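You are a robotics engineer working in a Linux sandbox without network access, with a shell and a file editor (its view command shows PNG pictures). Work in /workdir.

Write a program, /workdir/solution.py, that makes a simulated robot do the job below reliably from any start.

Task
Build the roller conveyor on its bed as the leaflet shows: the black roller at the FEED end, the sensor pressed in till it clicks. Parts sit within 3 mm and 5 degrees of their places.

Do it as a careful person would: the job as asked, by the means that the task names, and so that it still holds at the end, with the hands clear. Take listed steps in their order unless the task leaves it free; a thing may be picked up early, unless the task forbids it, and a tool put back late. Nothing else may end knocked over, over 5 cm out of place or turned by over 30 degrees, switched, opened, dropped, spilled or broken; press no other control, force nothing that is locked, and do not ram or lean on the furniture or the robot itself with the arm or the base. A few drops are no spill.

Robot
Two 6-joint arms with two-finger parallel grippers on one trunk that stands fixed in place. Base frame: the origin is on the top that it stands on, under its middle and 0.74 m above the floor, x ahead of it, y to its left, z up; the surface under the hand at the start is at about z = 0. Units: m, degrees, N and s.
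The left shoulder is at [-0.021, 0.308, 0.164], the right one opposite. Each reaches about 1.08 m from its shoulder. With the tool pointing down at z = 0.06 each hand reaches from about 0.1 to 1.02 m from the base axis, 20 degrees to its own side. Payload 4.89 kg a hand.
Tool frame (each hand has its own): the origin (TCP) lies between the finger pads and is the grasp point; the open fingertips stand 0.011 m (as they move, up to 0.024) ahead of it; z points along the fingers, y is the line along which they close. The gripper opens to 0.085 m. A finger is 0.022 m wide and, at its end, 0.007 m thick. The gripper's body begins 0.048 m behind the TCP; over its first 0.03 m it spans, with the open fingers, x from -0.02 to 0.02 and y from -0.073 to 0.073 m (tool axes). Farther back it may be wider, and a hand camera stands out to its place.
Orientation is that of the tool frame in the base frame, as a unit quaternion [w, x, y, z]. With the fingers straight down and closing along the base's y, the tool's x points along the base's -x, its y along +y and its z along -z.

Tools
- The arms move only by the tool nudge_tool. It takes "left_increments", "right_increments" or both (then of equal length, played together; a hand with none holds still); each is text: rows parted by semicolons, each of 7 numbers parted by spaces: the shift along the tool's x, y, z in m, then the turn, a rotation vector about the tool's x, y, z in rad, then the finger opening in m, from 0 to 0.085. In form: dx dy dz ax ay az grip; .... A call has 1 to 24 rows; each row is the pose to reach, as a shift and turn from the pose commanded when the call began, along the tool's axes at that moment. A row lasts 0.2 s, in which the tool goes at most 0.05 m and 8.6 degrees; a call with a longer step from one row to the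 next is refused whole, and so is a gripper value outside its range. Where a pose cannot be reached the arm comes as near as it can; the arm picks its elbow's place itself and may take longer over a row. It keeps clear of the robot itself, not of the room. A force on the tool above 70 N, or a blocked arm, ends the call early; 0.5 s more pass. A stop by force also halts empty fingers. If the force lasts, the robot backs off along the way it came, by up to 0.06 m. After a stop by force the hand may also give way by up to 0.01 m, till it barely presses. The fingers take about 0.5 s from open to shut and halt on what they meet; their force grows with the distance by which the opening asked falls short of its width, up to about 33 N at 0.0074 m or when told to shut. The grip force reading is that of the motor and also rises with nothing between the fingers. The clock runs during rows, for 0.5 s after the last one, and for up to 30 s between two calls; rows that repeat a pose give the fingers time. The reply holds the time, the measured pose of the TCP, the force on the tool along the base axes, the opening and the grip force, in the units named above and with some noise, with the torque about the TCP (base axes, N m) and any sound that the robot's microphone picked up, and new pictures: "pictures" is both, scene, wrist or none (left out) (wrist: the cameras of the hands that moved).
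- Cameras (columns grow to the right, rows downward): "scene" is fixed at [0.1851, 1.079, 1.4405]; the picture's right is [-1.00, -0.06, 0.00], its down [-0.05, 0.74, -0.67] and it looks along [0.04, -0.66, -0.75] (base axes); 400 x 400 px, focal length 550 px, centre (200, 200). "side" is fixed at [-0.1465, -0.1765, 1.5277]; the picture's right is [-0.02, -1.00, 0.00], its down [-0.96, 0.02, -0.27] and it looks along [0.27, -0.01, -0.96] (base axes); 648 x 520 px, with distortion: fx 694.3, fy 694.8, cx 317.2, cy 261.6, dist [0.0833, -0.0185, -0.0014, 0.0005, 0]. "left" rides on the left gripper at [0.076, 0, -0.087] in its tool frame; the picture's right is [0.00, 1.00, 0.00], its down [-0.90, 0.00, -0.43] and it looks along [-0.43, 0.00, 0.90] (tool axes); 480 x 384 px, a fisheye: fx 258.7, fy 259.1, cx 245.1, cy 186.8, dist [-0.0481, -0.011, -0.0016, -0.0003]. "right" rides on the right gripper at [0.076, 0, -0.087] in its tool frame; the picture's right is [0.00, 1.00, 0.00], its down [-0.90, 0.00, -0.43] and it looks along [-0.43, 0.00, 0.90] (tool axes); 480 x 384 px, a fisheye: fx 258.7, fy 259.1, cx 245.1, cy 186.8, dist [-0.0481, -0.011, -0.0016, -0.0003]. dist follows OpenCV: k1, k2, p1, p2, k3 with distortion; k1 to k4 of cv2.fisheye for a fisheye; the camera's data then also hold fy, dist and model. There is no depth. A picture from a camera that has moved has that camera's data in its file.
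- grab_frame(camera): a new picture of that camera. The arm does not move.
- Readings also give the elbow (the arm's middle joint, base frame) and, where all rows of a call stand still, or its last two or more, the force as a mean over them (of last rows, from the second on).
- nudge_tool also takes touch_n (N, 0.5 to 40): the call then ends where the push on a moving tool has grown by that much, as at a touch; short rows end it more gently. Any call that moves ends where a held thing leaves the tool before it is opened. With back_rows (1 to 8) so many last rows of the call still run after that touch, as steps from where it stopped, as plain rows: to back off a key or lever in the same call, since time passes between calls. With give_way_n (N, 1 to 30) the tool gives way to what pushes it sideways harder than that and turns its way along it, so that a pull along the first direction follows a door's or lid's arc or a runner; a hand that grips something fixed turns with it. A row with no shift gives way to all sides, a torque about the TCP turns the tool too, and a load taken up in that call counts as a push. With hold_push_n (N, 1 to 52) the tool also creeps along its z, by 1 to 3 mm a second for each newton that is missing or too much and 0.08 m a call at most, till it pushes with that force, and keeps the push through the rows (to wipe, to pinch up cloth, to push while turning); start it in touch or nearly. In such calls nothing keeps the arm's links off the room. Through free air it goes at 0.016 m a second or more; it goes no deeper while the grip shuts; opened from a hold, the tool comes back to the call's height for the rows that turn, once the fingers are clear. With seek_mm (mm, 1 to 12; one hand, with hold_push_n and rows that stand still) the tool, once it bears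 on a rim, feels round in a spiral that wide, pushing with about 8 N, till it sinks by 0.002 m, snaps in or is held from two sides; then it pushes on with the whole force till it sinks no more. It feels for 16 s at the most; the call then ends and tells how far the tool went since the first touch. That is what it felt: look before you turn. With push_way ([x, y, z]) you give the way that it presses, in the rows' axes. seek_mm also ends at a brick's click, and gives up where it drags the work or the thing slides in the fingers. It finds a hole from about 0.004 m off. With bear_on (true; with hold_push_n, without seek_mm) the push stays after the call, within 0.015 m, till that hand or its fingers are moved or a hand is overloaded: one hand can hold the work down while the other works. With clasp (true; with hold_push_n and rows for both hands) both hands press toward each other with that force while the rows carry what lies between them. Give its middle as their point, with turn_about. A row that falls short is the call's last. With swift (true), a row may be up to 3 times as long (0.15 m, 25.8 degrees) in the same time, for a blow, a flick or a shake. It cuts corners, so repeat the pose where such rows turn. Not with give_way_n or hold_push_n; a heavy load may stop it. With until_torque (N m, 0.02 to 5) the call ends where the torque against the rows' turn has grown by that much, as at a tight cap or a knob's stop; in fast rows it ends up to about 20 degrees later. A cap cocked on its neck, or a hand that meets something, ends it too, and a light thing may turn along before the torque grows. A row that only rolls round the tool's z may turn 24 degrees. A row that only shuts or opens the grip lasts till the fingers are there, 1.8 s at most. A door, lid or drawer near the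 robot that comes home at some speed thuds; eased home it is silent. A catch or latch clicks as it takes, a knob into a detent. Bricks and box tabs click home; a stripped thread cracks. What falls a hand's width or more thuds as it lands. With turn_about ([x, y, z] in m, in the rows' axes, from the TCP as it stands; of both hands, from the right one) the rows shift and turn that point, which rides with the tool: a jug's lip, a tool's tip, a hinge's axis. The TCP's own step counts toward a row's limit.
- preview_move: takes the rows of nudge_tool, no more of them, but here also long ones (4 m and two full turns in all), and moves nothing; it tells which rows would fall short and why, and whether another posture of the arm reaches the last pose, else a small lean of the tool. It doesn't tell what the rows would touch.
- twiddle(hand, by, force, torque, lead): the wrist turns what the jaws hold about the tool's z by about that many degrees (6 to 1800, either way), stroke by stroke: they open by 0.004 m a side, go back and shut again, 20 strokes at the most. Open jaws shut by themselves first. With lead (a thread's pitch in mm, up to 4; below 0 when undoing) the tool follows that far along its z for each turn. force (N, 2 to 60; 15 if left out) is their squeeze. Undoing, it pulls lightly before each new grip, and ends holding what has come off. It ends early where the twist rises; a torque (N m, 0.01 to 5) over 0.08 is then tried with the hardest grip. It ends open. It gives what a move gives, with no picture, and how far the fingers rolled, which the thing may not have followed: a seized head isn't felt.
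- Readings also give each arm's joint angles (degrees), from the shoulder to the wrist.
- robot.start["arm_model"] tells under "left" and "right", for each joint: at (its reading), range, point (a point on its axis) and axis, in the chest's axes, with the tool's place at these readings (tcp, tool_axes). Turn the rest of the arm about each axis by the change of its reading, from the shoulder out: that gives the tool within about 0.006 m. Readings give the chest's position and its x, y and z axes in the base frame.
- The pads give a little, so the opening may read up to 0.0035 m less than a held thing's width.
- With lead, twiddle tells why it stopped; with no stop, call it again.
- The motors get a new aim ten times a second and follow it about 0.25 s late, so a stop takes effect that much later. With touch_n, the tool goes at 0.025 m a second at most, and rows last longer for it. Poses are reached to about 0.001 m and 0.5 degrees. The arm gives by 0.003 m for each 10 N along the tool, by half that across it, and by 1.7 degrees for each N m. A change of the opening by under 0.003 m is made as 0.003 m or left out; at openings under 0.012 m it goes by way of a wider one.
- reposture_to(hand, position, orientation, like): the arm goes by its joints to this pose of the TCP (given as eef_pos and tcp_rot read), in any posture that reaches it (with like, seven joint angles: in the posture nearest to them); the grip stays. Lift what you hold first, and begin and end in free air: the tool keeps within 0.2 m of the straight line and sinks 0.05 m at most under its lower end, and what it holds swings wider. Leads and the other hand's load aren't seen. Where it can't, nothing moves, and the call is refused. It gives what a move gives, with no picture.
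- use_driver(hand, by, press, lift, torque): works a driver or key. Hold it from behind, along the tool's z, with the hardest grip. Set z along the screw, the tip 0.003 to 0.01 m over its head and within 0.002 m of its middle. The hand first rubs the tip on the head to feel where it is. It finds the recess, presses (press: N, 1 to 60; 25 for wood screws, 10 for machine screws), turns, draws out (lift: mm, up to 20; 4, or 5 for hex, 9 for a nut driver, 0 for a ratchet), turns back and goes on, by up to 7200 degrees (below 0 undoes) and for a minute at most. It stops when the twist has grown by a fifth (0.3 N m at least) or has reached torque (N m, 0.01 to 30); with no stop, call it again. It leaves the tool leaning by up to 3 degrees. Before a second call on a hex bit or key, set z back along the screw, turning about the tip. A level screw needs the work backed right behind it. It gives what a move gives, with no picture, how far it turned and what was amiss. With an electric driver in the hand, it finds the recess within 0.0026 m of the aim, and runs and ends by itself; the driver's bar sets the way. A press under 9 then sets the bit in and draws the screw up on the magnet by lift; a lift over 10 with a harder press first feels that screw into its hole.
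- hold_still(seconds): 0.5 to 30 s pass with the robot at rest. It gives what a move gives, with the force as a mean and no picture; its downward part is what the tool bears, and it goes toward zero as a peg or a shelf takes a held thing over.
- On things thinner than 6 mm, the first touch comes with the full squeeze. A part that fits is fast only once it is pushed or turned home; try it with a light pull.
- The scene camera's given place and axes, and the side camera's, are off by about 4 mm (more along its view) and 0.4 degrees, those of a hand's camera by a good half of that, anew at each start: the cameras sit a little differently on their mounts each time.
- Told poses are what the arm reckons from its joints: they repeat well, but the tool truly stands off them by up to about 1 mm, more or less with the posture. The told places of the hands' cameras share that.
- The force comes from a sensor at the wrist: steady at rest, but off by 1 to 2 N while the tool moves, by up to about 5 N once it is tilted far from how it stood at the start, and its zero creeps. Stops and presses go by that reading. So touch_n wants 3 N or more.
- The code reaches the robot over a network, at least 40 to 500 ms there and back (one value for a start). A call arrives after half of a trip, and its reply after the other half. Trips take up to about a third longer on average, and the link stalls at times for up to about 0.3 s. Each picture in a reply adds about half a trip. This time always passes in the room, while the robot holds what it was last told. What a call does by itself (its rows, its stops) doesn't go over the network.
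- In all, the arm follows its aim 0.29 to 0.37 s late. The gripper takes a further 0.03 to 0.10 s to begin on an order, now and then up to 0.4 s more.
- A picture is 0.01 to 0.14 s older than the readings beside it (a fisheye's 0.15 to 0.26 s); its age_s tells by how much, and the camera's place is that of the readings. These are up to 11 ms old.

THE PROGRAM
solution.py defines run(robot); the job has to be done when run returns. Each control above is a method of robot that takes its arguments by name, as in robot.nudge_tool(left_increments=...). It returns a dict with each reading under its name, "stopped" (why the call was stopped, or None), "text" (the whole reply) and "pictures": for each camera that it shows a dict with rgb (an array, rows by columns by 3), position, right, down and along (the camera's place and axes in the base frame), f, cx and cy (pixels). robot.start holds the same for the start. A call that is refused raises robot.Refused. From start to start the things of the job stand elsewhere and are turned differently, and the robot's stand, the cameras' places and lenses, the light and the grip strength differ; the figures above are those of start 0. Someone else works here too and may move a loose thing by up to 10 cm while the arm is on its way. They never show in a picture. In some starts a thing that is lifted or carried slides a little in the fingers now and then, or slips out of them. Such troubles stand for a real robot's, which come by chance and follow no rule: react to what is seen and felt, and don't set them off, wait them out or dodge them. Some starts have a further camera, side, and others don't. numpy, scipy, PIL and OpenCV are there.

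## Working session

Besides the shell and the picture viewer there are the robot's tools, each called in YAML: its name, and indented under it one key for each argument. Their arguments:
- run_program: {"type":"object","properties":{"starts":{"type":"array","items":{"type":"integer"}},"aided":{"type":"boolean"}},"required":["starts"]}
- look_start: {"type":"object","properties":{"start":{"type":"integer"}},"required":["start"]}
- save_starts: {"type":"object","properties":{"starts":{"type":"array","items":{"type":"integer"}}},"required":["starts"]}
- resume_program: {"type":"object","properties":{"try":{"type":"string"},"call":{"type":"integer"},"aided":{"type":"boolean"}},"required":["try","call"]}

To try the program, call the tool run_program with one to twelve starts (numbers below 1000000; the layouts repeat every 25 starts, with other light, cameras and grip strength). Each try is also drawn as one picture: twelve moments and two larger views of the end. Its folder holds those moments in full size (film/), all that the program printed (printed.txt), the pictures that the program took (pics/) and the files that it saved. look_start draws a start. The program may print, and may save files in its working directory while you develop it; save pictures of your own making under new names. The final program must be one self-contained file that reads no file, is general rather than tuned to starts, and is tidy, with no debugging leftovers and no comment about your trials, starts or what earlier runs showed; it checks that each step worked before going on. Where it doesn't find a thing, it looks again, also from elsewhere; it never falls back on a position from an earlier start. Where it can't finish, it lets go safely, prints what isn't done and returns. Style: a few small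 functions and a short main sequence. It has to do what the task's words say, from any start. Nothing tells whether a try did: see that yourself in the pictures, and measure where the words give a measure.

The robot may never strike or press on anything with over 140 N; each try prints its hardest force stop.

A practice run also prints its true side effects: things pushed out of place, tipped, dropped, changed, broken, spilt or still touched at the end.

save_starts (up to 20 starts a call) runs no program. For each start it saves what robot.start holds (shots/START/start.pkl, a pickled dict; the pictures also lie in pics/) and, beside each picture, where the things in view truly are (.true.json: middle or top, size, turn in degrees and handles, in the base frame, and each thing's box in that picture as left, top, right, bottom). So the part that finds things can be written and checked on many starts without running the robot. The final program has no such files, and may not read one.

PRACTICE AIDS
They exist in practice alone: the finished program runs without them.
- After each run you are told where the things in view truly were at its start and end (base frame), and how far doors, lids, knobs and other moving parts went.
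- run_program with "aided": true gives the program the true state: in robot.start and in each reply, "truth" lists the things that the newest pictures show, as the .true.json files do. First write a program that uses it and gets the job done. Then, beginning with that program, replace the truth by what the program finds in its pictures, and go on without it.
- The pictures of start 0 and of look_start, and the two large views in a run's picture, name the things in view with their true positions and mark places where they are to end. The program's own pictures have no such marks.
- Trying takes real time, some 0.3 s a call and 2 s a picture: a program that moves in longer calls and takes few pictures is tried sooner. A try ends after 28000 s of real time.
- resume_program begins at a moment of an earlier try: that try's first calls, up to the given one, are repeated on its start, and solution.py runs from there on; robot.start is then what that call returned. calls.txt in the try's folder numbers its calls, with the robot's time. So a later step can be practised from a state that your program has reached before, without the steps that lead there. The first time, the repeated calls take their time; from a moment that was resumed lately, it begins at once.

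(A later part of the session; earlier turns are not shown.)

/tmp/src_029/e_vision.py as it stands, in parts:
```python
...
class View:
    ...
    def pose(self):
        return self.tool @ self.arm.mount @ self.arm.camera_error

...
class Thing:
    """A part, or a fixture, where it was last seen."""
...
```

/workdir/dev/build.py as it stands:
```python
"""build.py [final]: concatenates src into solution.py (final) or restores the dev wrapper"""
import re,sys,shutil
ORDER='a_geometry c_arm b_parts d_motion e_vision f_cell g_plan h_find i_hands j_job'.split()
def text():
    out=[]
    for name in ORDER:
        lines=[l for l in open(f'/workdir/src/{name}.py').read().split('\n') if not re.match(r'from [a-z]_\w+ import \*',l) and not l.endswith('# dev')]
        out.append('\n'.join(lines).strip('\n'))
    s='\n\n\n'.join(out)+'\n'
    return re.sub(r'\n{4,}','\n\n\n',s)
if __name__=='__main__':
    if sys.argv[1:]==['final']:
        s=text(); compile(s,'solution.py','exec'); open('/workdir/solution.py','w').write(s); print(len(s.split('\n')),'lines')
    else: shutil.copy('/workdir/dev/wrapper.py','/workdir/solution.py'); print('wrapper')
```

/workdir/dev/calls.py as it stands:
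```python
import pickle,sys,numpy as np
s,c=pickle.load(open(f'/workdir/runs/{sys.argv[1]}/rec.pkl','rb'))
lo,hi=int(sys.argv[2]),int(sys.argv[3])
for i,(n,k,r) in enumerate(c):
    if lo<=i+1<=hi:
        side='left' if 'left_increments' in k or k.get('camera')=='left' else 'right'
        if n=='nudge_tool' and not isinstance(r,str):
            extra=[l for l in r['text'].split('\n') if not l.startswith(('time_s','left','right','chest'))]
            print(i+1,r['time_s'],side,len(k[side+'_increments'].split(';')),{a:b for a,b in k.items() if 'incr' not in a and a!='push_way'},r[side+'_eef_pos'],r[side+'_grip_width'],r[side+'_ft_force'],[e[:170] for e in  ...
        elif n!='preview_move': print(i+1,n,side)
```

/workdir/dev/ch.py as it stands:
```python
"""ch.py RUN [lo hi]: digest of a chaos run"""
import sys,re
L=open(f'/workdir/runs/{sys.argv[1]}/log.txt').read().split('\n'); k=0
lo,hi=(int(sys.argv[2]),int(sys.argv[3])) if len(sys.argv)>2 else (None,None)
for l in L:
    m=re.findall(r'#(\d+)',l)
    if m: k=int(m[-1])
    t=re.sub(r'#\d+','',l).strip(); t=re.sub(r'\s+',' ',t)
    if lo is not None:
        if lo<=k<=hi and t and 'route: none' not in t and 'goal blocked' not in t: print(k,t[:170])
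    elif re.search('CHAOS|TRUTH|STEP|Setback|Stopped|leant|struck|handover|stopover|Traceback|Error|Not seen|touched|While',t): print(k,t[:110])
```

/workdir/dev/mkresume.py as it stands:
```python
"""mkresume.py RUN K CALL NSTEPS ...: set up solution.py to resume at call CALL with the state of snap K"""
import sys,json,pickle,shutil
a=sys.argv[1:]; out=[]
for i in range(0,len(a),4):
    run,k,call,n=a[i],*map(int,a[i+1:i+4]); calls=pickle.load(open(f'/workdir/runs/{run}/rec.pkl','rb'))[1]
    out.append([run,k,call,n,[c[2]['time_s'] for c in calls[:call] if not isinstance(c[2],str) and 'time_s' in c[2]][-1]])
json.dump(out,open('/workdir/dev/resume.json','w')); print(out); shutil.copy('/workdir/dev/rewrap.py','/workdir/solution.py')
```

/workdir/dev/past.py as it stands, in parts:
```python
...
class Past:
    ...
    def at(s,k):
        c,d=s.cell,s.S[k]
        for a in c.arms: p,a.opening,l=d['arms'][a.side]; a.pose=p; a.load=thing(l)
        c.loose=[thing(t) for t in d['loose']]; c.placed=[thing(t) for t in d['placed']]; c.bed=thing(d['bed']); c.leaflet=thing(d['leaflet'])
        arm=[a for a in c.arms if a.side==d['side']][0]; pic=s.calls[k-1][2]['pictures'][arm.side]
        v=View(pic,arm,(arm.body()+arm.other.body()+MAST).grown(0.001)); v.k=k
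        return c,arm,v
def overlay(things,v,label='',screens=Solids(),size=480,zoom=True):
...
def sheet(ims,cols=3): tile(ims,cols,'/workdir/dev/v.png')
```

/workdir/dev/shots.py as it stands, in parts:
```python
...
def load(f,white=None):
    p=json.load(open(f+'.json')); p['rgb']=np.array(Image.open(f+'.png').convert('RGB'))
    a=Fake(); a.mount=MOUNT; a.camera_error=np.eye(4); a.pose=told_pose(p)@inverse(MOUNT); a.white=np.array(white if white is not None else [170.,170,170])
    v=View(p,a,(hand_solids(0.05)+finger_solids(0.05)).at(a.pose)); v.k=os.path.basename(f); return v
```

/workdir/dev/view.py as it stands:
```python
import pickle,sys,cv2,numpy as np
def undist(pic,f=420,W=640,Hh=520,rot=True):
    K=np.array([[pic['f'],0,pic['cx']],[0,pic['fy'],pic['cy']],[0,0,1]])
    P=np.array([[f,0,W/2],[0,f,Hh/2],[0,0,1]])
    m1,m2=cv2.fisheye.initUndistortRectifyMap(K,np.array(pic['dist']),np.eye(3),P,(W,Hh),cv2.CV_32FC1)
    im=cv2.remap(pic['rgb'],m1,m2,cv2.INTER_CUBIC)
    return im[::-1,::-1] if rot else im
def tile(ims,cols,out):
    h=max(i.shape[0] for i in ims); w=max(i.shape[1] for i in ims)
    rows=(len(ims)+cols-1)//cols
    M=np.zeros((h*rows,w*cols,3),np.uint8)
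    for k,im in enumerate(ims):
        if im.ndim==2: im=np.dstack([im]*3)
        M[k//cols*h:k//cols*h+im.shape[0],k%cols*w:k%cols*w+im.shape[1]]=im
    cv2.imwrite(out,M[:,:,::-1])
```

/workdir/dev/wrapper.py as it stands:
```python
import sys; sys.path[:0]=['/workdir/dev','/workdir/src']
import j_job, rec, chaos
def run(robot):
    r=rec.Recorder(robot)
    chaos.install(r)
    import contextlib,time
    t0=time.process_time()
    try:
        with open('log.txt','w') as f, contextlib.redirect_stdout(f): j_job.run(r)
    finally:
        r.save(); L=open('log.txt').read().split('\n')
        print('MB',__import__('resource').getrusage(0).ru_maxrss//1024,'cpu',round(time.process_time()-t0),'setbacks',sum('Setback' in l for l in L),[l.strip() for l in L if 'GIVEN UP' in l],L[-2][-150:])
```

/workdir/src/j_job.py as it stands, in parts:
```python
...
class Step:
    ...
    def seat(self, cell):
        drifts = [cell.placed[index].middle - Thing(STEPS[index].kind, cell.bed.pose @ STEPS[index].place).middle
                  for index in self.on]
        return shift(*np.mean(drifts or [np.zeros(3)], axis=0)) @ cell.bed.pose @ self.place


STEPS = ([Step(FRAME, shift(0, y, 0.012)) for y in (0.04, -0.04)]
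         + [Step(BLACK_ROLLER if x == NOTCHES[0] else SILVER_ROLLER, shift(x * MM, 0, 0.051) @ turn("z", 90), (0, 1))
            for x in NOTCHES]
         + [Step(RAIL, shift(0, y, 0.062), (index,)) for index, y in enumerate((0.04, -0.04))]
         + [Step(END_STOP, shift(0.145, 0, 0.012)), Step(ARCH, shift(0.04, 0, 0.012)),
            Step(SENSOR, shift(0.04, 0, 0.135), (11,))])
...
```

```bash
cd /workdir/dev; python ch.py 030_start308 0 100 | cut -c1-150; echo; python ch.py 031_start204 0 100 | cut -c1-150; python calls.py 030_start308 10 34 | cut -c1-100
```

```text
1 in hand [3.0, -0.0, 5.4, -0.0, -0.0, -0.0] support 0.30 evidence -14 views 1
5 in hand [-0.0, -0.1, -0.1, -0.0, -0.0, -0.0] support 0.34 evidence -10 views 1
8 in hand [-5.9, 0.1, 2.4, 0.0, 41.0, 0.0] support 0.67 evidence 61 views 2
8 bed [0.3, -0.3, 0.2, -0.0, 0.0, 0.0] 0.74
8 no room at the goal
8 Setback the silver roller does not go into its seat
8 no room at the goal
8 lowered [-0.1 0.3 0. ] [ 3.3 -0.3 -0.3]
23 look silver roller [0.19 0.434 0.037] 0.14 2 [([0.21, 0.437, 0.019], 0.88)]
23 lookalikes [0.0, 0.0, -0.1, 0.0, 0.0, 0.0] 0.88 0.89 False
23 left lean 30 0.0285 0.0285 0.3 [0.008 0. 0.013]
27 hover [0.2, -0.0, 0.1, 0.0, 0.2, 0.2] support 0.84
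27 confirm silver roller support 0.77 share 0.56
27 touched [-0.5, 0.5, -3.9, -0.3, -0.1, -0.2] [ 2. -0.3 -0.9] 0.009
27 grip 0.0288 [-0.4, 0.5, -4.6, -0.2, -0.0, -0.2] [ 2.9 0. -0.5]
27 Setback: the fingers did not get hold of the silver roller.
39 look silver roller [0.188 0.474 0.018] 0.14 2 [([0.189, 0.475, 0.018], 0.9)]
39 lookalikes [0.0, -0.0, 0.0, 0.0, 0.3, -0.0] 0.90 0.89 False
39 left lean 30 0.0285 0.0285 0.3 [-0.004 -0. 0.017]
44 hover [-0.1, 0.1, 0.4, -0.0, 0.4, -0.3] support 0.84
44 confirm silver roller support 0.79 share 0.42
44 grip 0.0239 [0.0, -0.7, 0.6, -0.0, -0.1, -0.3] [ 3.3 -0.1 -0.1]
49 in hand [-1.1, 0.3, -1.8, 0.1, -0.3, 0.1] support 0.76 evidence 94 views 1
53 in hand [0.0, -0.0, 0.1, -0.0, -0.1, -0.1] support 0.68 evidence 96 views 1
53 bed [0.1, -0.2, 0.2, -0.0, 0.0, 0.0] 0.77
53 lowered [0.2 0.6 2.2] [-2.7 0.8 3.2]
60 bed [-0.1, -0.3, 0.1, -0.0, -0.0, -0.0] 0.76
60 placed silver roller [0.4, 0.3, 0.4, 0.0, 0.2, 0.1] 0.7 support 0.96
60 STEP DONE silver roller 60

1 in hand [0.2, -0.0, 0.4, 0.0, -0.1, 0.0] support 0.22 evidence -28 views 1
5 in hand [1.4, -0.1, 5.5, -0.0, -3.0, -0.1] support 0.20 evidence -23 views 1
8 in hand [-0.9, -0.1, 5.0, -0.0, 38.9, -0.2] support 0.61 evidence 35 views 2
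8 bed [-0.3, -0.4, 0.1, -0.0, 0.0, 0.0] 0.76
8 lowered [-0.3 0.3 11.8] [ 0.3 1.7 -0.3]
8 pressed [-0.3 -0.6 3. ] [-0.6 0.1 2.4]
25 bed [0.4, -0.5, -0.0, -0.0, 0.0, 0.1] 0.74
25 placed silver roller [0.9, -0.1, -0.1, 0.0, 0.7, 0.8] 1.2 support 0.82
25 STEP DONE at once
10 374.7 right 18 {} [0.4592, -0.4037, 0.42] 0.0283 [0.0, 0.3, -0.4] ['head pan, tilt: [13.2, 60.4]'
12 382.7 left 17 {} [0.3103, 0.3676, 0.1364] 0.0235 [1.4, 0.1, -0.3] ['head pan, tilt: [13.2, 60.4]'
13 386.7 left 16 {} [0.2024, 0.4357, 0.1005] 0.0235 [2.6, -0.4, -1.2] ['head pan, tilt: [13.2, 60.4]
14 390.0 left 13 {'touch_n': 6} [0.2026, 0.436, 0.0677] 0.0235 [3.0, -0.3, -0.7] ['head pan, tilt: [
15 393.1 left 19 {'touch_n': 6} [0.2027, 0.436, 0.0508] 0.0235 [3.3, -0.3, -0.3] ['head pan, tilt: [
16 394.8 left 4 {} [0.2026, 0.436, 0.0507] 0.0357 [3.1, -0.3, -0.4] ['head pan, tilt: [13.2, 60.4]']
17 397.1 left 8 {} [0.225, 0.4389, 0.09] 0.0357 [3.0, 0.1, -1.3] ['head pan, tilt: [13.2, 60.4]']
19 399.4 left 7 {} [0.2208, 0.4341, 0.176] 0.0357 [2.7, 0.3, -1.3] ['head pan, tilt: [13.2, 60.4]']
20 grab_frame left
22 404.8 left 22 {} [0.2606, 0.4065, 0.1568] 0.0357 [2.7, 0.4, -0.8] ['head pan, tilt: [13.2, 60.4]'
23 grab_frame left
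24 415.0 left 4 {} [0.2606, 0.4066, 0.1568] 0.0283 [2.7, 0.2, -0.8] ['head pan, tilt: [13.2, 60.4]']
26 418.8 left 15 {} [0.2398, 0.4393, 0.0707] 0.0283 [3.0, 0.0, 0.1] ['head pan, tilt: [13.2, 60.4]']
27 grab_frame left
28 420.8 left 5 {'touch_n': 6} [0.2329, 0.4392, 0.0584] 0.0283 [3.5, -0.7, -0.1] ['head pan, tilt: [
29 423.4 left 11 {'touch_n': 6} [0.2204, 0.4385, 0.0351] 0.0288 [2.0, -0.3, -0.9] ['head pan, tilt: 
30 425.1 left 5 {} [0.2207, 0.4386, 0.0353] 0.0288 [2.4, -0.4, -1.1] ['head pan, tilt: [13.2, 60.4]'
31 426.9 left 4 {} [0.2206, 0.4385, 0.0357] 0.0288 [2.9, 0.0, -0.5] ['head pan, tilt: [13.2, 60.4]']
32 428.4 left 4 {} [0.2217, 0.4388, 0.0355] 0.0292 [2.4, 1.3, -0.7] ['head pan, tilt: [13.2, 60.4]']
33 430.7 left 8 {} [0.244, 0.4407, 0.0749] 0.0288 [2.8, -0.4, -0.8] ['head pan, tilt: [13.2, 60.4]']
```

```bash
cd /workdir/dev; python mkresume.py 029_start308 186 185 4 028_start211 299 298 1 028_start205 298 297 1
```

```text
[['029_start308', 186, 185, 4, 356.4], ['028_start211', 299, 298, 1, 582.9], ['028_start205', 298, 297, 1, 579.9]]
```

resume_program:
  try: "029_start308"
  call: 185

```text
start 308: the program ran to its end; ended at 630 s after 134 calls; force stops 0; side effects: none; picture: runs/032_start308/film.png
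truly, at the start (base frame, m): side frame middle [0.383, -0.233, 0.039], turned -78.0 degrees; guide rail middle [0.183, -0.293, 0.008], turned 112.0 degrees; side frame middle [0.436, -0.221, 0.039], turned -78.0 degrees; guide rail middle [0.283, -0.262, 0.008], turned -87.0 degrees; drive roller middle [0.2, 0.395, 0.018], turned -82.0 degrees; roller middle [0.206, 0.356, 0.018], turned -82.0 degrees; roller middle [0.212, 0.316, 0.018], turned -82.0 degrees; roller middle [0.182, 0.514, 0.018], turned -82.0 degrees; roller middle [0.188, 0.474, 0.018], turned -82.0 degrees; roller middle [0.194, 0.435, 0.018], turned -82.0 degrees; sensor arch middle [0.305, 0.656, 0.058], turned -114.0 degrees; end stop middle [0.471, 0.194, 0.044], turned 14.0 degrees; counting sensor middle [0.496, 0.312, 0.012], turned 104.0 degrees; frame rack middle [0.41, -0.227, 0.009], turned -78.0 degrees; leaflet middle [0.629, 0.1, 0.133], turned -90.0 degrees
truly, at the end (base frame, m): side frame middle [0.27, 0.1, 0.043], turned 90.0 degrees; guide rail middle [0.183, -0.293, 0.008], turned 112.0 degrees; side frame middle [0.35, 0.1, 0.043], turned 90.0 degrees; guide rail middle [0.283, -0.262, 0.008], turned -87.0 degrees; drive roller middle [0.309, 0.201, 0.051], turned -90.0 degrees; roller middle [0.31, 0.001, 0.051], turned -90.0 degrees; roller middle [0.31, 0.16, 0.051], turned -90.0 degrees; roller middle [0.31, 0.041, 0.051], turned -90.0 degrees; roller middle [0.31, 0.081, 0.051], turned 90.0 degrees; roller middle [0.312, 0.121, 0.051], turned 90.0 degrees; sensor arch middle [0.305, 0.656, 0.058], turned -114.0 degrees; end stop middle [0.471, 0.194, 0.044], turned 14.0 degrees; counting sensor middle [0.496, 0.312, 0.012], turned 104.0 degrees; arch stand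 middle [0.41, 0.465, 0.009], turned 0.0 degrees
['Setback the silver roller does not go into its seat', 'STEP DONE silver roller 54', 'STEP DONE silver roller 81', 'STEP DONE silver roller 107', 'STEP DONE silver roller 132']
```

```bash
cd /workdir/dev; python ch.py 032_start308 115 300 | grep -v "lookalikes\|bed \[" | cut -c1-130
```

```text
117 hover [-0.1, -0.2, -0.6, -0.0, 0.2, -0.1] support 0.78
117 confirm silver roller support 0.82 share 0.62
117 grip 0.0235 [-0.2, 0.2, 2.6, 0.1, 0.2, -0.1] [1.5 0.6 0.3]
122 in hand [-0.2, -0.1, -0.3, 0.0, -0.2, -0.1] support 0.70 evidence 97 views 1
125 in hand [-0.1, 0.2, -0.1, -0.0, -0.2, 0.4] support 0.81 evidence 108 views 1
125 lowered [ 0.1 -0.1 -0.1] [ 0.3 -0.1 1.5]
132 placed silver roller [-0.3, -0.2, 0.2, 0.0, 0.0, -0.2] 0.5 support 0.83
132 STEP DONE silver roller 132
```

```bash
cd /workdir; python dev/build.py; rm -rf /tmp/src_033; cp -r src /tmp/src_033
```

```text
wrapper
```

run_program:
  starts: [400,401,402,403,406,407,424]

```text
start 400: the program ran to its end; ended at 847 s after 500 calls; force stops 0; side effects: none; picture: runs/033_start400/film.png
truly, at the start (base frame, m): side frame middle [0.405, -0.608, 0.039], turned -99.0 degrees; guide rail middle [0.046, -0.587, 0.008], turned -51.0 degrees; side frame middle [0.459, -0.616, 0.039], turned -99.0 degrees; guide rail middle [0.305, -0.56, 0.008], turned -91.0 degrees; drive roller middle [0.232, 0.045, 0.018], turned -87.0 degrees; roller middle [0.234, 0.006, 0.018], turned -87.0 degrees; roller middle [0.236, -0.034, 0.018], turned -87.0 degrees; roller middle [0.295, 0.286, 0.012], turned -31.0 degrees; roller middle [0.147, 0.126, 0.015], turned 103.0 degrees; roller middle [0.23, 0.085, 0.018], turned -87.0 degrees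; sensor arch middle [0.38, 0.229, 0.062], turned 12.0 degrees; end stop middle [0.454, -0.132, 0.044], turned -34.0 degrees; counting sensor middle [0.367, -0.03, 0.012], turned 36.0 degrees; slotted block middle [0.454, -0.132, 0.009], turned -34.0 degrees; leaflet middle [0.618, -0.165, 0.133], turned -88.0 degrees; arch stand middle [0.37, 0.119, 0.009], turned -13.0 degrees
truly, at the end (base frame, m): side frame middle [0.35, -0.249, 0.043], turned 90.0 degrees; guide rail middle [0.351, -0.249, 0.07], turned 90.0 degrees; side frame middle [0.27, -0.249, 0.043], turned 90.0 degrees; guide rail middle [0.27, -0.249, 0.07], turned 90.0 degrees; drive roller middle [0.309, -0.149, 0.051], turned -90.0 degrees; roller middle [0.311, -0.309, 0.051], turned -90.0 degrees; roller middle [0.31, -0.229, 0.051], turned -90.0 degrees; roller middle [0.311, -0.269, 0.051], turned 90.0 degrees; roller middle [0.311, -0.349, 0.051], turned 90.0 degrees; roller middle [0.31, -0.189, 0.051], turned -90.0 degrees; sensor arch middle [0.31, -0.29, 0.07], turned -90.0 degrees; end stop middle [0.31, -0.396, 0.048], turned -90.0 degrees; counting sensor middle [0.31, -0.29, 0.135], turned 91.0 degrees; leaflet middle [0.618, -0.165, 0.133], turned -88.0 degrees
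MB 370 cpu 50 setbacks 2 [] The conveyor is built and the sensor has clicked.

start 401: the program ran to its end; ended at 904 s after 476 calls; force stops 0; side effects: none; picture: runs/033_start401/film.png
truly, at the start (base frame, m): side frame middle [0.412, -0.357, 0.039], turned -75.0 degrees; guide rail middle [0.155, -0.292, 0.008], turned 91.0 degrees; side frame middle [0.464, -0.342, 0.039], turned -75.0 degrees; guide rail middle [0.283, -0.375, 0.008], turned -68.0 degrees; drive roller middle [0.265, 0.262, 0.018], turned -83.0 degrees; roller middle [0.27, 0.222, 0.018], turned -83.0 degrees; roller middle [0.275, 0.183, 0.018], turned -83.0 degrees; roller middle [0.063, 0.307, 0.012], turned 93.0 degrees; roller middle [0.255, 0.341, 0.018], turned -83.0 degrees; roller middle [0.26, 0.302, 0.018], turned -83.0 degrees; sensor arch middle [0.564, 0.307, 0.058], turned -26.0 degrees; end stop middle [0.476, 0.018, 0.044], turned -25.0 degrees; counting sensor middle [0.367, 0.17, 0.012], turned 50.0 degrees; frame rack middle [0.438, -0.35, 0.009], turned -75.0 degrees; leaflet middle [0.636, -0.023, 0.133], turned -90.0 degrees; arch stand middle [0.41, 0.315, 0.009], turned 0.0 degrees
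truly, at the end (base frame, m): side frame middle [0.35, -0.05, 0.043], turned 90.0 degrees; guide rail middle [0.351, -0.049, 0.07], turned 90.0 degrees; side frame middle [0.27, -0.05, 0.043], turned 90.0 degrees; guide rail middle [0.27, -0.049, 0.07], turned -90.0 degrees; drive roller middle [0.311, 0.051, 0.051], turned -90.0 degrees; roller middle [0.311, -0.069, 0.051], turned -90.0 degrees; roller middle [0.31, 0.011, 0.051], turned -90.0 degrees; roller middle [0.31, -0.15, 0.051], turned 90.0 degrees; roller middle [0.31, -0.029, 0.051], turned 90.0 degrees; roller middle [0.31, -0.109, 0.051], turned -90.0 degrees; sensor arch middle [0.31, -0.09, 0.07], turned -90.0 degrees; end stop middle [0.31, -0.196, 0.048], turned -90.0 degrees; counting sensor middle [0.31, -0.09, 0.135], turned 90.0 degrees; frame rack middle [0.438, -0.35, 0.009], turned -75.0 degrees; arch stand middle [0.41, 0.315, 0.009], turned 0.0 degrees
MB 395 cpu 73 setbacks 0 [] The conveyor is built and the sensor has clicked.

start 402: the program ran to its end; ended at 992 s after 478 calls; force stops 0; side effects: none; picture: runs/033_start402/film.png
truly, at the start (base frame, m): side frame middle [0.413, -0.573, 0.039], turned -77.0 degrees; guide rail middle [0.111, -0.598, 0.008], turned -166.0 degrees; side frame middle [0.466, -0.56, 0.039], turned -77.0 degrees; guide rail middle [0.323, -0.568, 0.008], turned -90.0 degrees; drive roller middle [0.161, -0.066, 0.012], turned -138.0 degrees; roller middle [0.275, 0.016, 0.018], turned -90.0 degrees; roller middle [0.275, -0.024, 0.018], turned -90.0 degrees; roller middle [0.067, 0.158, 0.012], turned 9.0 degrees; roller middle [0.275, 0.136, 0.018], turned -90.0 degrees; roller middle [0.275, 0.096, 0.018],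 turned -90.0 degrees; sensor arch middle [0.5, 0.006, 0.058], turned 86.0 degrees; end stop middle [0.455, -0.191, 0.044], turned -30.0 degrees; counting sensor middle [0.373, -0.03, 0.012], turned -85.0 degrees; slotted block middle [0.455, -0.191, 0.009], turned -30.0 degrees; roller cradle middle [0.275, 0.075, 0.006], turned -90.0 degrees; arch stand middle [0.496, 0.095, 0.009], turned 0.0 degrees
truly, at the end (base frame, m): side frame middle [0.27, -0.25, 0.043], turned 90.0 degrees; guide rail middle [0.35, -0.25, 0.07], turned 90.0 degrees; side frame middle [0.35, -0.249, 0.043], turned 90.0 degrees; guide rail middle [0.27, -0.249, 0.07], turned 90.0 degrees; drive roller middle [0.309, -0.15, 0.051], turned 90.0 degrees; roller middle [0.311, -0.309, 0.051], turned -90.0 degrees; roller middle [0.31, -0.349, 0.051], turned -90.0 degrees; roller middle [0.311, -0.269, 0.051], turned -90.0 degrees; roller middle [0.31, -0.189, 0.051], turned -90.0 degrees; roller middle [0.309, -0.229, 0.051], turned 90.0 degrees; sensor arch middle [0.31, -0.29, 0.07], turned 90.0 degrees; end stop middle [0.31, -0.396, 0.048], turned -90.0 degrees; counting sensor middle [0.31, -0.29, 0.135], turned 90.0 degrees; leaflet middle [0.633, -0.254, 0.133], turned -89.0 degrees; frame rack middle [0.44, -0.566, 0.009], turned -77.0 degrees
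MB 361 cpu 103 setbacks 2 [] The conveyor is built and the sensor has clicked.

start 403: the program ran to its end; ended at 751 s after 435 calls; force stops 0; side effects: none; picture: runs/033_start403/film.png
truly, at the start (base frame, m): side frame middle [0.386, -0.353, 0.039], turned -113.0 degrees; guide rail middle [0.134, -0.069, 0.008], turned 62.0 degrees; side frame middle [0.436, -0.375, 0.039], turned -113.0 degrees; guide rail middle [0.228, -0.362, 0.008], turned -60.0 degrees; drive roller middle [0.23, 0.252, 0.018], turned -83.0 degrees; roller middle [0.235, 0.212, 0.018], turned -83.0 degrees; roller middle [0.24, 0.173, 0.018], turned -83.0 degrees; roller middle [0.273, 0.466, 0.012], turned -36.0 degrees; roller middle [0.22, 0.331, 0.018], turned -83.0 degrees; roller middle [0.225, 0.292, 0.018], turned -83.0 degrees; sensor arch middle [0.478, 0.36, 0.013], turned -10.0 degrees; end stop middle [0.45, 0.044, 0.044], turned 11.0 degrees; counting sensor middle [0.435, 0.222, 0.012], turned 3.0 degrees; leaflet middle [0.627, 0.038, 0.133], turned -91.0 degrees; slotted block middle [0.45, 0.044, 0.009], turned 11.0 degrees; arch stand middle [0.384, 0.358, 0.009], turned -10.0 degrees
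truly, at the end (base frame, m): side frame middle [0.27, -0.05, 0.043], turned -90.0 degrees; guide rail middle [0.27, -0.049, 0.07], turned 90.0 degrees; side frame middle [0.35, -0.05, 0.043], turned -90.0 degrees; guide rail middle [0.351, -0.049, 0.07], turned -90.0 degrees; drive roller middle [0.31, 0.051, 0.051], turned -90.0 degrees; roller middle [0.31, -0.109, 0.051], turned -90.0 degrees; roller middle [0.311, 0.01, 0.051], turned -90.0 degrees; roller middle [0.311, -0.149, 0.051], turned -90.0 degrees; roller middle [0.311, -0.029, 0.051], turned -90.0 degrees; roller middle [0.31, -0.069, 0.051], turned -90.0 degrees; sensor arch middle [0.31, -0.09, 0.07], turned -90.0 degrees; end stop middle [0.31, -0.196, 0.048], turned 89.0 degrees; counting sensor middle [0.31, -0.09, 0.135], turned 90.0 degrees; frame rack middle [0.411, -0.364, 0.009], turned -113.0 degrees; arch stand middle [0.384, 0.358, 0.009], turned -10.0 degrees
MB 393 cpu 58 setbacks 0 [] The conveyor is built and the sensor has clicked.

start 406: the program ran to its end; ended at 921 s after 451 calls; force stops 0; side effects: none; picture: runs/033_start406/film.png
truly, at the start (base frame, m): side frame middle [0.343, -0.408, 0.039], turned -91.0 degrees; guide rail middle [0.246, -0.442, 0.008], turned 93.0 degrees; side frame middle [0.397, -0.409, 0.039], turned -91.0 degrees; guide rail middle [0.081, -0.228, 0.008], turned -47.0 degrees; drive roller middle [0.271, 0.249, 0.018], turned -95.0 degrees; roller middle [0.268, 0.209, 0.018], turned -95.0 degrees; roller middle [0.361, 0.16, 0.012], turned 68.0 degrees; roller middle [0.344, 0.426, 0.012], turned 153.0 degrees; roller middle [0.278, 0.329, 0.018], turned -95.0 degrees; roller middle [0.275, 0.289, 0.018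], turned -95.0 degrees; sensor arch middle [0.542, 0.375, 0.062], turned 60.0 degrees; end stop middle [0.458, 0.097, 0.044], turned -33.0 degrees; counting sensor middle [0.549, 0.136, 0.012], turned -99.0 degrees; leaflet middle [0.613, -0.13, 0.133], turned -92.0 degrees; arch stand middle [0.479, 0.318, 0.009], turned -19.0 degrees; slotted block middle [0.458, 0.097, 0.009], turned -33.0 degrees
truly, at the end (base frame, m): side frame middle [0.27, -0.05, 0.043], turned 90.0 degrees; guide rail middle [0.271, -0.05, 0.07], turned 90.0 degrees; side frame middle [0.35, -0.05, 0.043], turned 90.0 degrees; guide rail middle [0.35, -0.049, 0.07], turned -90.0 degrees; drive roller middle [0.31, 0.051, 0.051], turned -90.0 degrees; roller middle [0.31, -0.149, 0.051], turned -90.0 degrees; roller middle [0.31, -0.109, 0.051], turned 90.0 degrees; roller middle [0.311, -0.069, 0.051], turned 90.0 degrees; roller middle [0.31, 0.01, 0.051], turned 90.0 degrees; roller middle [0.31, -0.029, 0.051], turned -90.0 degrees; sensor arch middle [0.31, -0.09, 0.07], turned 90.0 degrees; end stop middle [0.31, -0.196, 0.048], turned -90.0 degrees; counting sensor middle [0.31, -0.09, 0.135], turned 90.0 degrees; frame rack middle [0.37, -0.409, 0.009], turned -91.0 degrees; arch stand middle [0.479, 0.318, 0.009], turned -19.0 degrees
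MB 399 cpu 36 setbacks 0 [] The conveyor is built and the sensor has clicked.

start 407: the program ran to its end; ended at 812 s after 435 calls; force stops 0; side effects: none; picture: runs/033_start407/film.png
truly, at the start (base frame, m): side frame middle [0.402, -0.3, 0.039], turned -102.0 degrees; guide rail middle [0.08, -0.222, 0.008], turned 124.0 degrees; side frame middle [0.454, -0.311, 0.039], turned -102.0 degrees; guide rail middle [0.258, -0.258, 0.008], turned -82.0 degrees; drive roller middle [0.151, 0.301, 0.012], turned -36.0 degrees; roller middle [0.296, 0.311, 0.018], turned -85.0 degrees; roller middle [0.3, 0.271, 0.018], turned -85.0 degrees; roller middle [0.244, 0.552, 0.012], turned 124.0 degrees; roller middle [0.286, 0.43, 0.018], turned -85.0 degrees; roller middle [0.289, 0.39, 0.018], turned -85.0 degrees; sensor arch middle [0.532, 0.436, 0.058], turned 167.0 degrees; end stop middle [0.459, 0.204, 0.044], turned 15.0 degrees; counting sensor middle [0.391, 0.25, 0.012], turned -164.0 degrees; leaflet middle [0.622, 0.007, 0.133], turned -88.0 degrees; slotted block middle [0.459, 0.204, 0.009], turned 15.0 degrees; arch stand middle [0.41, 0.415, 0.009], turned 0.0 degrees
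truly, at the end (base frame, m): side frame middle [0.27, 0.05, 0.043], turned -90.0 degrees; guide rail middle [0.35, 0.051, 0.07], turned 90.0 degrees; side frame middle [0.35, 0.05, 0.043], turned -90.0 degrees; guide rail middle [0.27, 0.051, 0.07], turned 90.0 degrees; drive roller middle [0.31, 0.151, 0.051], turned -90.0 degrees; roller middle [0.311, -0.009, 0.051], turned -90.0 degrees; roller middle [0.311, 0.111, 0.051], turned -90.0 degrees; roller middle [0.31, -0.049, 0.051], turned -90.0 degrees; roller middle [0.311, 0.071, 0.051], turned -90.0 degrees; roller middle [0.311, 0.031, 0.051], turned -90.0 degrees; sensor arch middle [0.31, 0.01, 0.07], turned 90.0 degrees; end stop middle [0.31, -0.096, 0.048], turned 90.0 degrees; counting sensor middle [0.31, 0.01, 0.135], turned -90.0 degrees; arch stand middle [0.41, 0.415, 0.009], turned 0.0 degrees; frame rack middle [0.428, -0.306, 0.009], turned -102.0 degrees
MB 400 cpu 41 setbacks 1 [] The conveyor is built and the sensor has clicked.

start 424: the program ran to its end; ended at 857 s after 500 calls; force stops 0; side effects: none; picture: runs/033_start424/film.png
truly, at the start (base frame, m): side frame middle [0.388, -0.315, 0.039], turned -95.0 degrees; guide rail middle [0.061, -0.239, 0.008], turned 133.0 degrees; side frame middle [0.441, -0.319, 0.039], turned -95.0 degrees; guide rail middle [0.212, -0.254, 0.008], turned -102.0 degrees; drive roller middle [0.275, 0.356, 0.018], turned -90.0 degrees; roller middle [0.275, 0.316, 0.018], turned -90.0 degrees; roller middle [0.279, 0.229, 0.012], turned -98.0 degrees; roller middle [0.274, 0.582, 0.012], turned -153.0 degrees; roller middle [0.275, 0.436, 0.018], turned -90.0 degrees; roller middle [0.275, 0.396, 0.018],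 turned -90.0 degrees; sensor arch middle [0.461, 0.451, 0.062], turned -109.0 degrees; end stop middle [0.477, 0.114, 0.044], turned 13.0 degrees; counting sensor middle [0.426, 0.263, 0.012], turned -80.0 degrees; leaflet middle [0.63, 0.036, 0.133], turned -88.0 degrees; arch stand middle [0.388, 0.463, 0.009], turned 0.0 degrees; frame rack middle [0.415, -0.317, 0.009], turned -95.0 degrees
truly, at the end (base frame, m): side frame middle [0.35, 0.05, 0.043], turned 90.0 degrees; guide rail middle [0.35, 0.051, 0.07], turned 90.0 degrees; side frame middle [0.27, 0.05, 0.043], turned 90.0 degrees; guide rail middle [0.27, 0.049, 0.07], turned -90.0 degrees; drive roller middle [0.31, 0.15, 0.051], turned 91.0 degrees; roller middle [0.31, 0.03, 0.051], turned 91.0 degrees; roller middle [0.311, -0.01, 0.051], turned -89.0 degrees; roller middle [0.31, -0.05, 0.051], turned 91.0 degrees; roller middle [0.31, 0.11, 0.051], turned -90.0 degrees; roller middle [0.31, 0.07, 0.051], turned 91.0 degrees; sensor arch middle [0.31, 0.01, 0.07], turned -90.0 degrees; end stop middle [0.31, -0.096, 0.048], turned 90.0 degrees; counting sensor middle [0.31, 0.01, 0.135], turned -91.0 degrees; arch stand middle [0.388, 0.463, 0.009], turned 0.0 degrees; frame rack middle [0.415, -0.317, 0.009], turned -95.0 degrees
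MB 406 cpu 54 setbacks 1 [] The conveyor is built and the sensor has clicked.
```

```bash
cd /workdir/dev; for s in 400 401 402 403 406 407 424; do echo == $s; python ch.py 033_start$s | grep -v "STEP DONE" | cut -c1-110; grep "STEP DONE" ../runs/033_start$s/log.txt | awk '{printf "%s ", $(NF-2)}'; echo; done
```

```text
== 400
90 Setback: the side frame slipped out of the fingers.
314 Setback: the guide rail is no longer where it was seen.
32 45 29 29 25 35 27 31 56 34 25 30 38 7 
== 401
28 26 28 28 31 27 28 33 36 28 27 33 47 10 
== 402
173 Setback: the silver roller slipped out of the fingers.
192 Setback: the silver roller slipped out of the fingers.
31 26 25 29 72 31 30 25 26 32 25 30 38 7 
== 403
172 touched [-0.1, 0.7, -1.5, 0.1, 0.2, -0.3] [0.4 0.7 0. ] 0.009
28 26 27 25 26 29 28 26 32 30 26 27 32 7 
== 406
29 28 27 29 27 26 25 25 30 30 34 28 40 7 
== 407
248 Setback: the silver roller is no longer where it was seen.
25 26 27 25 25 28 27 42 29 27 27 26 31 7 
== 424
363 Setback: the guide rail is not in its seat.
27 28 31 30 31 31 40 27 30 74 25 26 30 7 
```

```bash
cd /workdir/dev; python ch.py 033_start424 325 402 | cut -c1-150; echo; python ch.py 033_start402 160 225 | cut -c1-150
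```

```text
330 bed [-0.1, -0.2, 0.0, -0.0, -0.0, -0.2] 0.79
330 placed guide rail [0.1, 0.5, 0.4, -0.0, 0.0, 0.0] 0.7 support 0.87
330 STEP DONE guide rail calls 30 drops 0
330 guide rail
336 look guide rail [ 0.213 -0.252 0.01 ] 0.19 2 [([0.212, -0.255, 0.009], 0.86)]
336 lookalikes [-0.1, 0.3, -1.5, 0.4, 0.4, 0.0] 0.86 0.80 True
336 right lean 15 0.034 0.034 0.3 [0.006 0. 0.03 ]
340 hover [-0.1, 0.2, 0.0, -0.0, 0.0, -0.1] support 0.78
340 confirm guide rail support 0.77 share 0.98
340 grip 0.012 [0.4, 0.5, 1.2, 0.1, 0.1, -0.3] [-0.2 1.8 3.2]
345 in hand [0.9, -0.0, -3.2, -0.0, 0.1, 0.1] support 1.00 evidence 255 views 1
348 in hand [0.0, 0.0, -0.1, 0.0, 0.0, -0.0] support 1.00 evidence 231 views 1
348 bed [0.2, -0.4, -0.0, -0.0, 0.0, 0.0] 0.81
348 lowered [0.4 0.7 6. ] [0.1 1.3 2.2]
348 pressed [0.9 0.2 5.7] [-0.5 0.7 9. ]
363 bed [0.6, -0.0, -0.1, 0.0, 0.0, 0.0] 0.84
363 placed guide rail [0.1, -1.2, 2.8, 0.2, 3.3, 0.1] 10.1 support 0.46
363 Setback: the guide rail is not in its seat.
369 look guide rail [0.27 0.051 0.071] 0.19 2 [([0.271, -0.02, 0.078], 0.74)]
377 look guide rail [ 0.271 -0.02 0.078] 0.19 2 [([0.272, -0.022, 0.077], 0.75)]
377 lookalikes [4.0, -0.3, 0.3, -1.6, -0.2, 0.1] 0.75 0.76 False
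377 right lean 5 0.034 0.034 0.3 [-0. 0. 0.028]
381 hover [-0.3, 0.2, 0.9, -0.9, 0.2, -0.1] support 0.70
381 confirm guide rail support 0.41 share 0.98
381 grip 0.012 [0.4, 0.4, 0.2, -0.2, -0.2, -0.0] [0.6 0.4 1.3]
386 in hand [0.2, -0.1, -3.1, -0.0, 0.1, 0.1] support 1.00 evidence 210 views 1
389 in hand [0.0, -0.0, -0.0, -0.0, 0.0, -0.0] support 1.00 evidence 225 views 1
389 bed [-0.5, 0.5, 0.0, -0.0, -0.0, 0.0] 0.81
389 lowered [-0. 0.1 1.8] [-0.1 0.3 1.6]
396 bed [0.6, -0.3, 0.0, 0.0, -0.0, 0.0] 0.75
396 placed guide rail [-0.0, 0.2, 0.5, 0.0, 0.0, 0.3] 1.0 support 0.53

162 look silver roller [0.275 0.094 0.017] 0.14 2 [([0.275, 0.095, 0.018], 0.81)]
162 lookalikes [-0.0, -0.1, 0.2, 0.0, -0.0, -0.0] 0.81 0.82 False
162 right lean 0 0.046 0.0285 0.3 [-0. 0. 0.015]
168 hover [0.1, 0.9, -1.5, -0.0, -0.5, -0.3] support 0.73
168 confirm silver roller support 0.72 share 0.51
168 grip 0.0239 [0.1, 1.0, 0.4, 0.3, -0.1, -0.0] [ 0.1 -0.5 0.2]
173 in hand [0.2, 0.3, -0.1, -0.0, -0.4, 0.1] support 0.87 evidence 99 views 1
173 STOP right stopped in row 8 (right hand): the held thing left the tool; the commanded pose is now the measured one [ 0.3286 -0.0361 0.1263] 0.0
173 Setback: the silver roller slipped out of the fingers.
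183 look silver roller [ 0.329 -0.036 0.036] 0.14 2 [([0.348, -0.034, 0.012], 0.79)]
183 lookalikes [0.2, -0.2, -0.7, 0.0, -0.1, 0.2] 0.79 0.79 False
183 set aside silver roller [0.39 0.11 0.01] 1.0
183 right lean 0 0.085 0.085 0.3 [-0. 0. 0.021]
187 hover [0.1, -0.1, 0.3, -0.0, -0.3, -0.1] support 0.80
187 confirm silver roller support 0.86 share 0.58
187 grip 0.066 [0.2, 0.1, -0.2, 0.1, -0.0, 0.2] [ 0.6 -0.7 0.4]
192 in hand [0.4, -0.0, -1.6, -0.0, 0.0, -0.0] support 0.67 evidence 56 views 1
192 STOP right stopped in row 3 (right hand): the held thing left the tool; the commanded pose is now the measured one [0.3918 0.116 0.2622] 0.0
192 NOTE heard: thud
192 Setback: the silver roller slipped out of the fingers.
205 look silver roller [0.392 0.116 0.01 ] 0.14 2 [([0.387, 0.098, 0.012], 0.7)]
205 lookalikes [-0.1, 0.1, -0.5, 0.0, -0.0, -0.4] 0.70 0.69 False
205 right lean 0 0.046 0.0285 0.3 [-0. -0. 0.015]
211 hover [0.1, -0.6, -0.5, 0.0, 0.3, -0.9] support 0.63
211 confirm silver roller support 0.52 share 0.57
211 grip 0.0231 [-0.7, -0.7, -0.1, -0.1, -0.2, 0.1] [-0.1 -0.5 0.8]
216 in hand [0.1, 0.1, 0.1, -0.0, 0.1, -0.2] support 0.67 evidence 53 views 1
219 in hand [-0.0, 0.1, -0.4, -0.0, 0.2, -0.0] support 0.58 evidence 74 views 1
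219 bed [-0.2, -0.1, 0.1, -0.0, 0.0, -0.1] 0.79
219 lowered [ 0.5 -0.3 -1.2] [0. 0. 0.5]
```

```bash
cd /workdir/dev; python calls.py 033_start424 340 363 | cut -c1-110; cat > t65.py <<'EOF'
from past import *
P=Past('033_start424'); ims=[]; print([k for k in P.keys if 340<=k<=400])
for k in [k for k in P.keys if 340<=k<=372][:6]:
    c,a,v=P.at(k)
    L=[h for h in c.arms if h.load]
    th=[Thing(L[0].load.kind,L[0].pose@L[0].load.pose)] if L else [c.loose[0]] if k==340 else [Thing(RAIL,STEPS[9].seat(c))]
    ims.append(overlay(th,v,size=450,zoom=False))
sheet(ims)
EOF
python t65.py
```

```text
340 grab_frame right
341 586.7 right 5 {'touch_n': 6} [0.2151, -0.2416, 0.0592] 0.034 [0.5, 0.8, 0.9] []
342 589.6 right 11 {'touch_n': 6} [0.2124, -0.2496, 0.0286] 0.034 [0.8, 0.9, 1.2] []
343 591.4 right 4 {} [0.2124, -0.2496, 0.0288] 0.012 [-0.2, 1.8, 3.2] []
344 593.7 right 8 {} [0.2125, -0.2496, 0.0585] 0.012 [0.0, 0.5, -0.4] []
345 grab_frame right
347 598.4 right 18 {} [0.2711, 0.0566, 0.1371] 0.012 [0.4, 0.4, 0.4] []
348 grab_frame right
350 600.4 right 5 {} [0.2698, 0.057, 0.138] 0.012 [0.5, 0.6, 0.1] []
351 603.8 right 13 {'touch_n': 6} [0.2705, 0.0568, 0.1045] 0.012 [0.1, 1.1, 0.5] []
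352 606.3 right 19 {'touch_n': 6} [0.2706, 0.0573, 0.0943] 0.012 [0.1, 1.3, 2.2] ["stopped in row 10 (right ha
353 608.6 right 8 {'hold_push_n': 10} [0.2711, 0.0568, 0.094] 0.012 [-0.5, 0.7, 9.0] []
354 610.8 right 4 {} [0.2711, 0.0569, 0.094] 0.034 [0.1, 0.8, 1.0] []
355 613.1 right 8 {} [0.2709, 0.0684, 0.1336] 0.034 [0.5, 0.6, 0.2] []
357 618.1 right 21 {} [0.4593, -0.4035, 0.4201] 0.034 [0.4, -0.1, -0.1] []
359 622.2 left 16 {} [0.3005, 0.0514, 0.2304] 0.0284 [0.6, 0.3, 0.6] []
360 grab_frame left
362 624.7 left 8 {} [0.2297, 0.0516, 0.2296] 0.0284 [0.0, -0.2, 0.3] []
363 grab_frame left
[340, 345, 348, 360, 363, 366, 369, 374, 377, 381, 386, 389, 396]
```

View /workdir/dev/v.png

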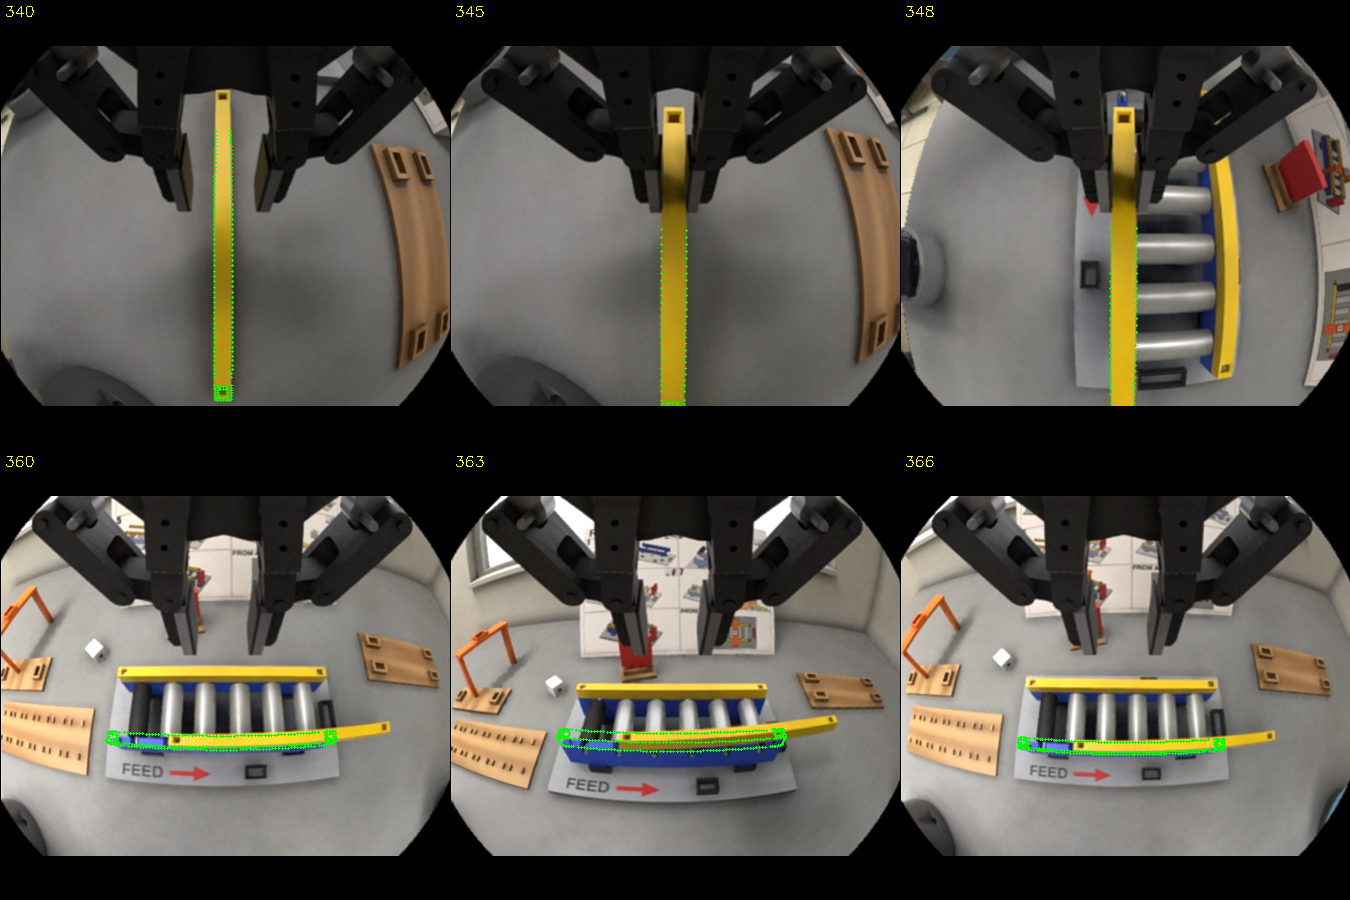

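```bash
cd /workdir/dev; cat > t65.py <<'EOF'
from past import *
P=Past('033_start424'); ims=[]
for k in 345,348,386,389,396,323:
    if k not in P.keys: k=min(P.keys,key=lambda j:abs(j-k))
    c,a,v=P.at(k); v.clear[:]=1
    L=[h for h in c.arms if h.load]
    th=[Thing(L[0].load.kind,L[0].pose@L[0].load.pose)] if L else [Thing(RAIL,STEPS[9].seat(c))]
    ims.append(overlay(th,v,size=480,zoom=False))
sheet(ims)
EOF
python t65.py
```

```text
(no output)
```

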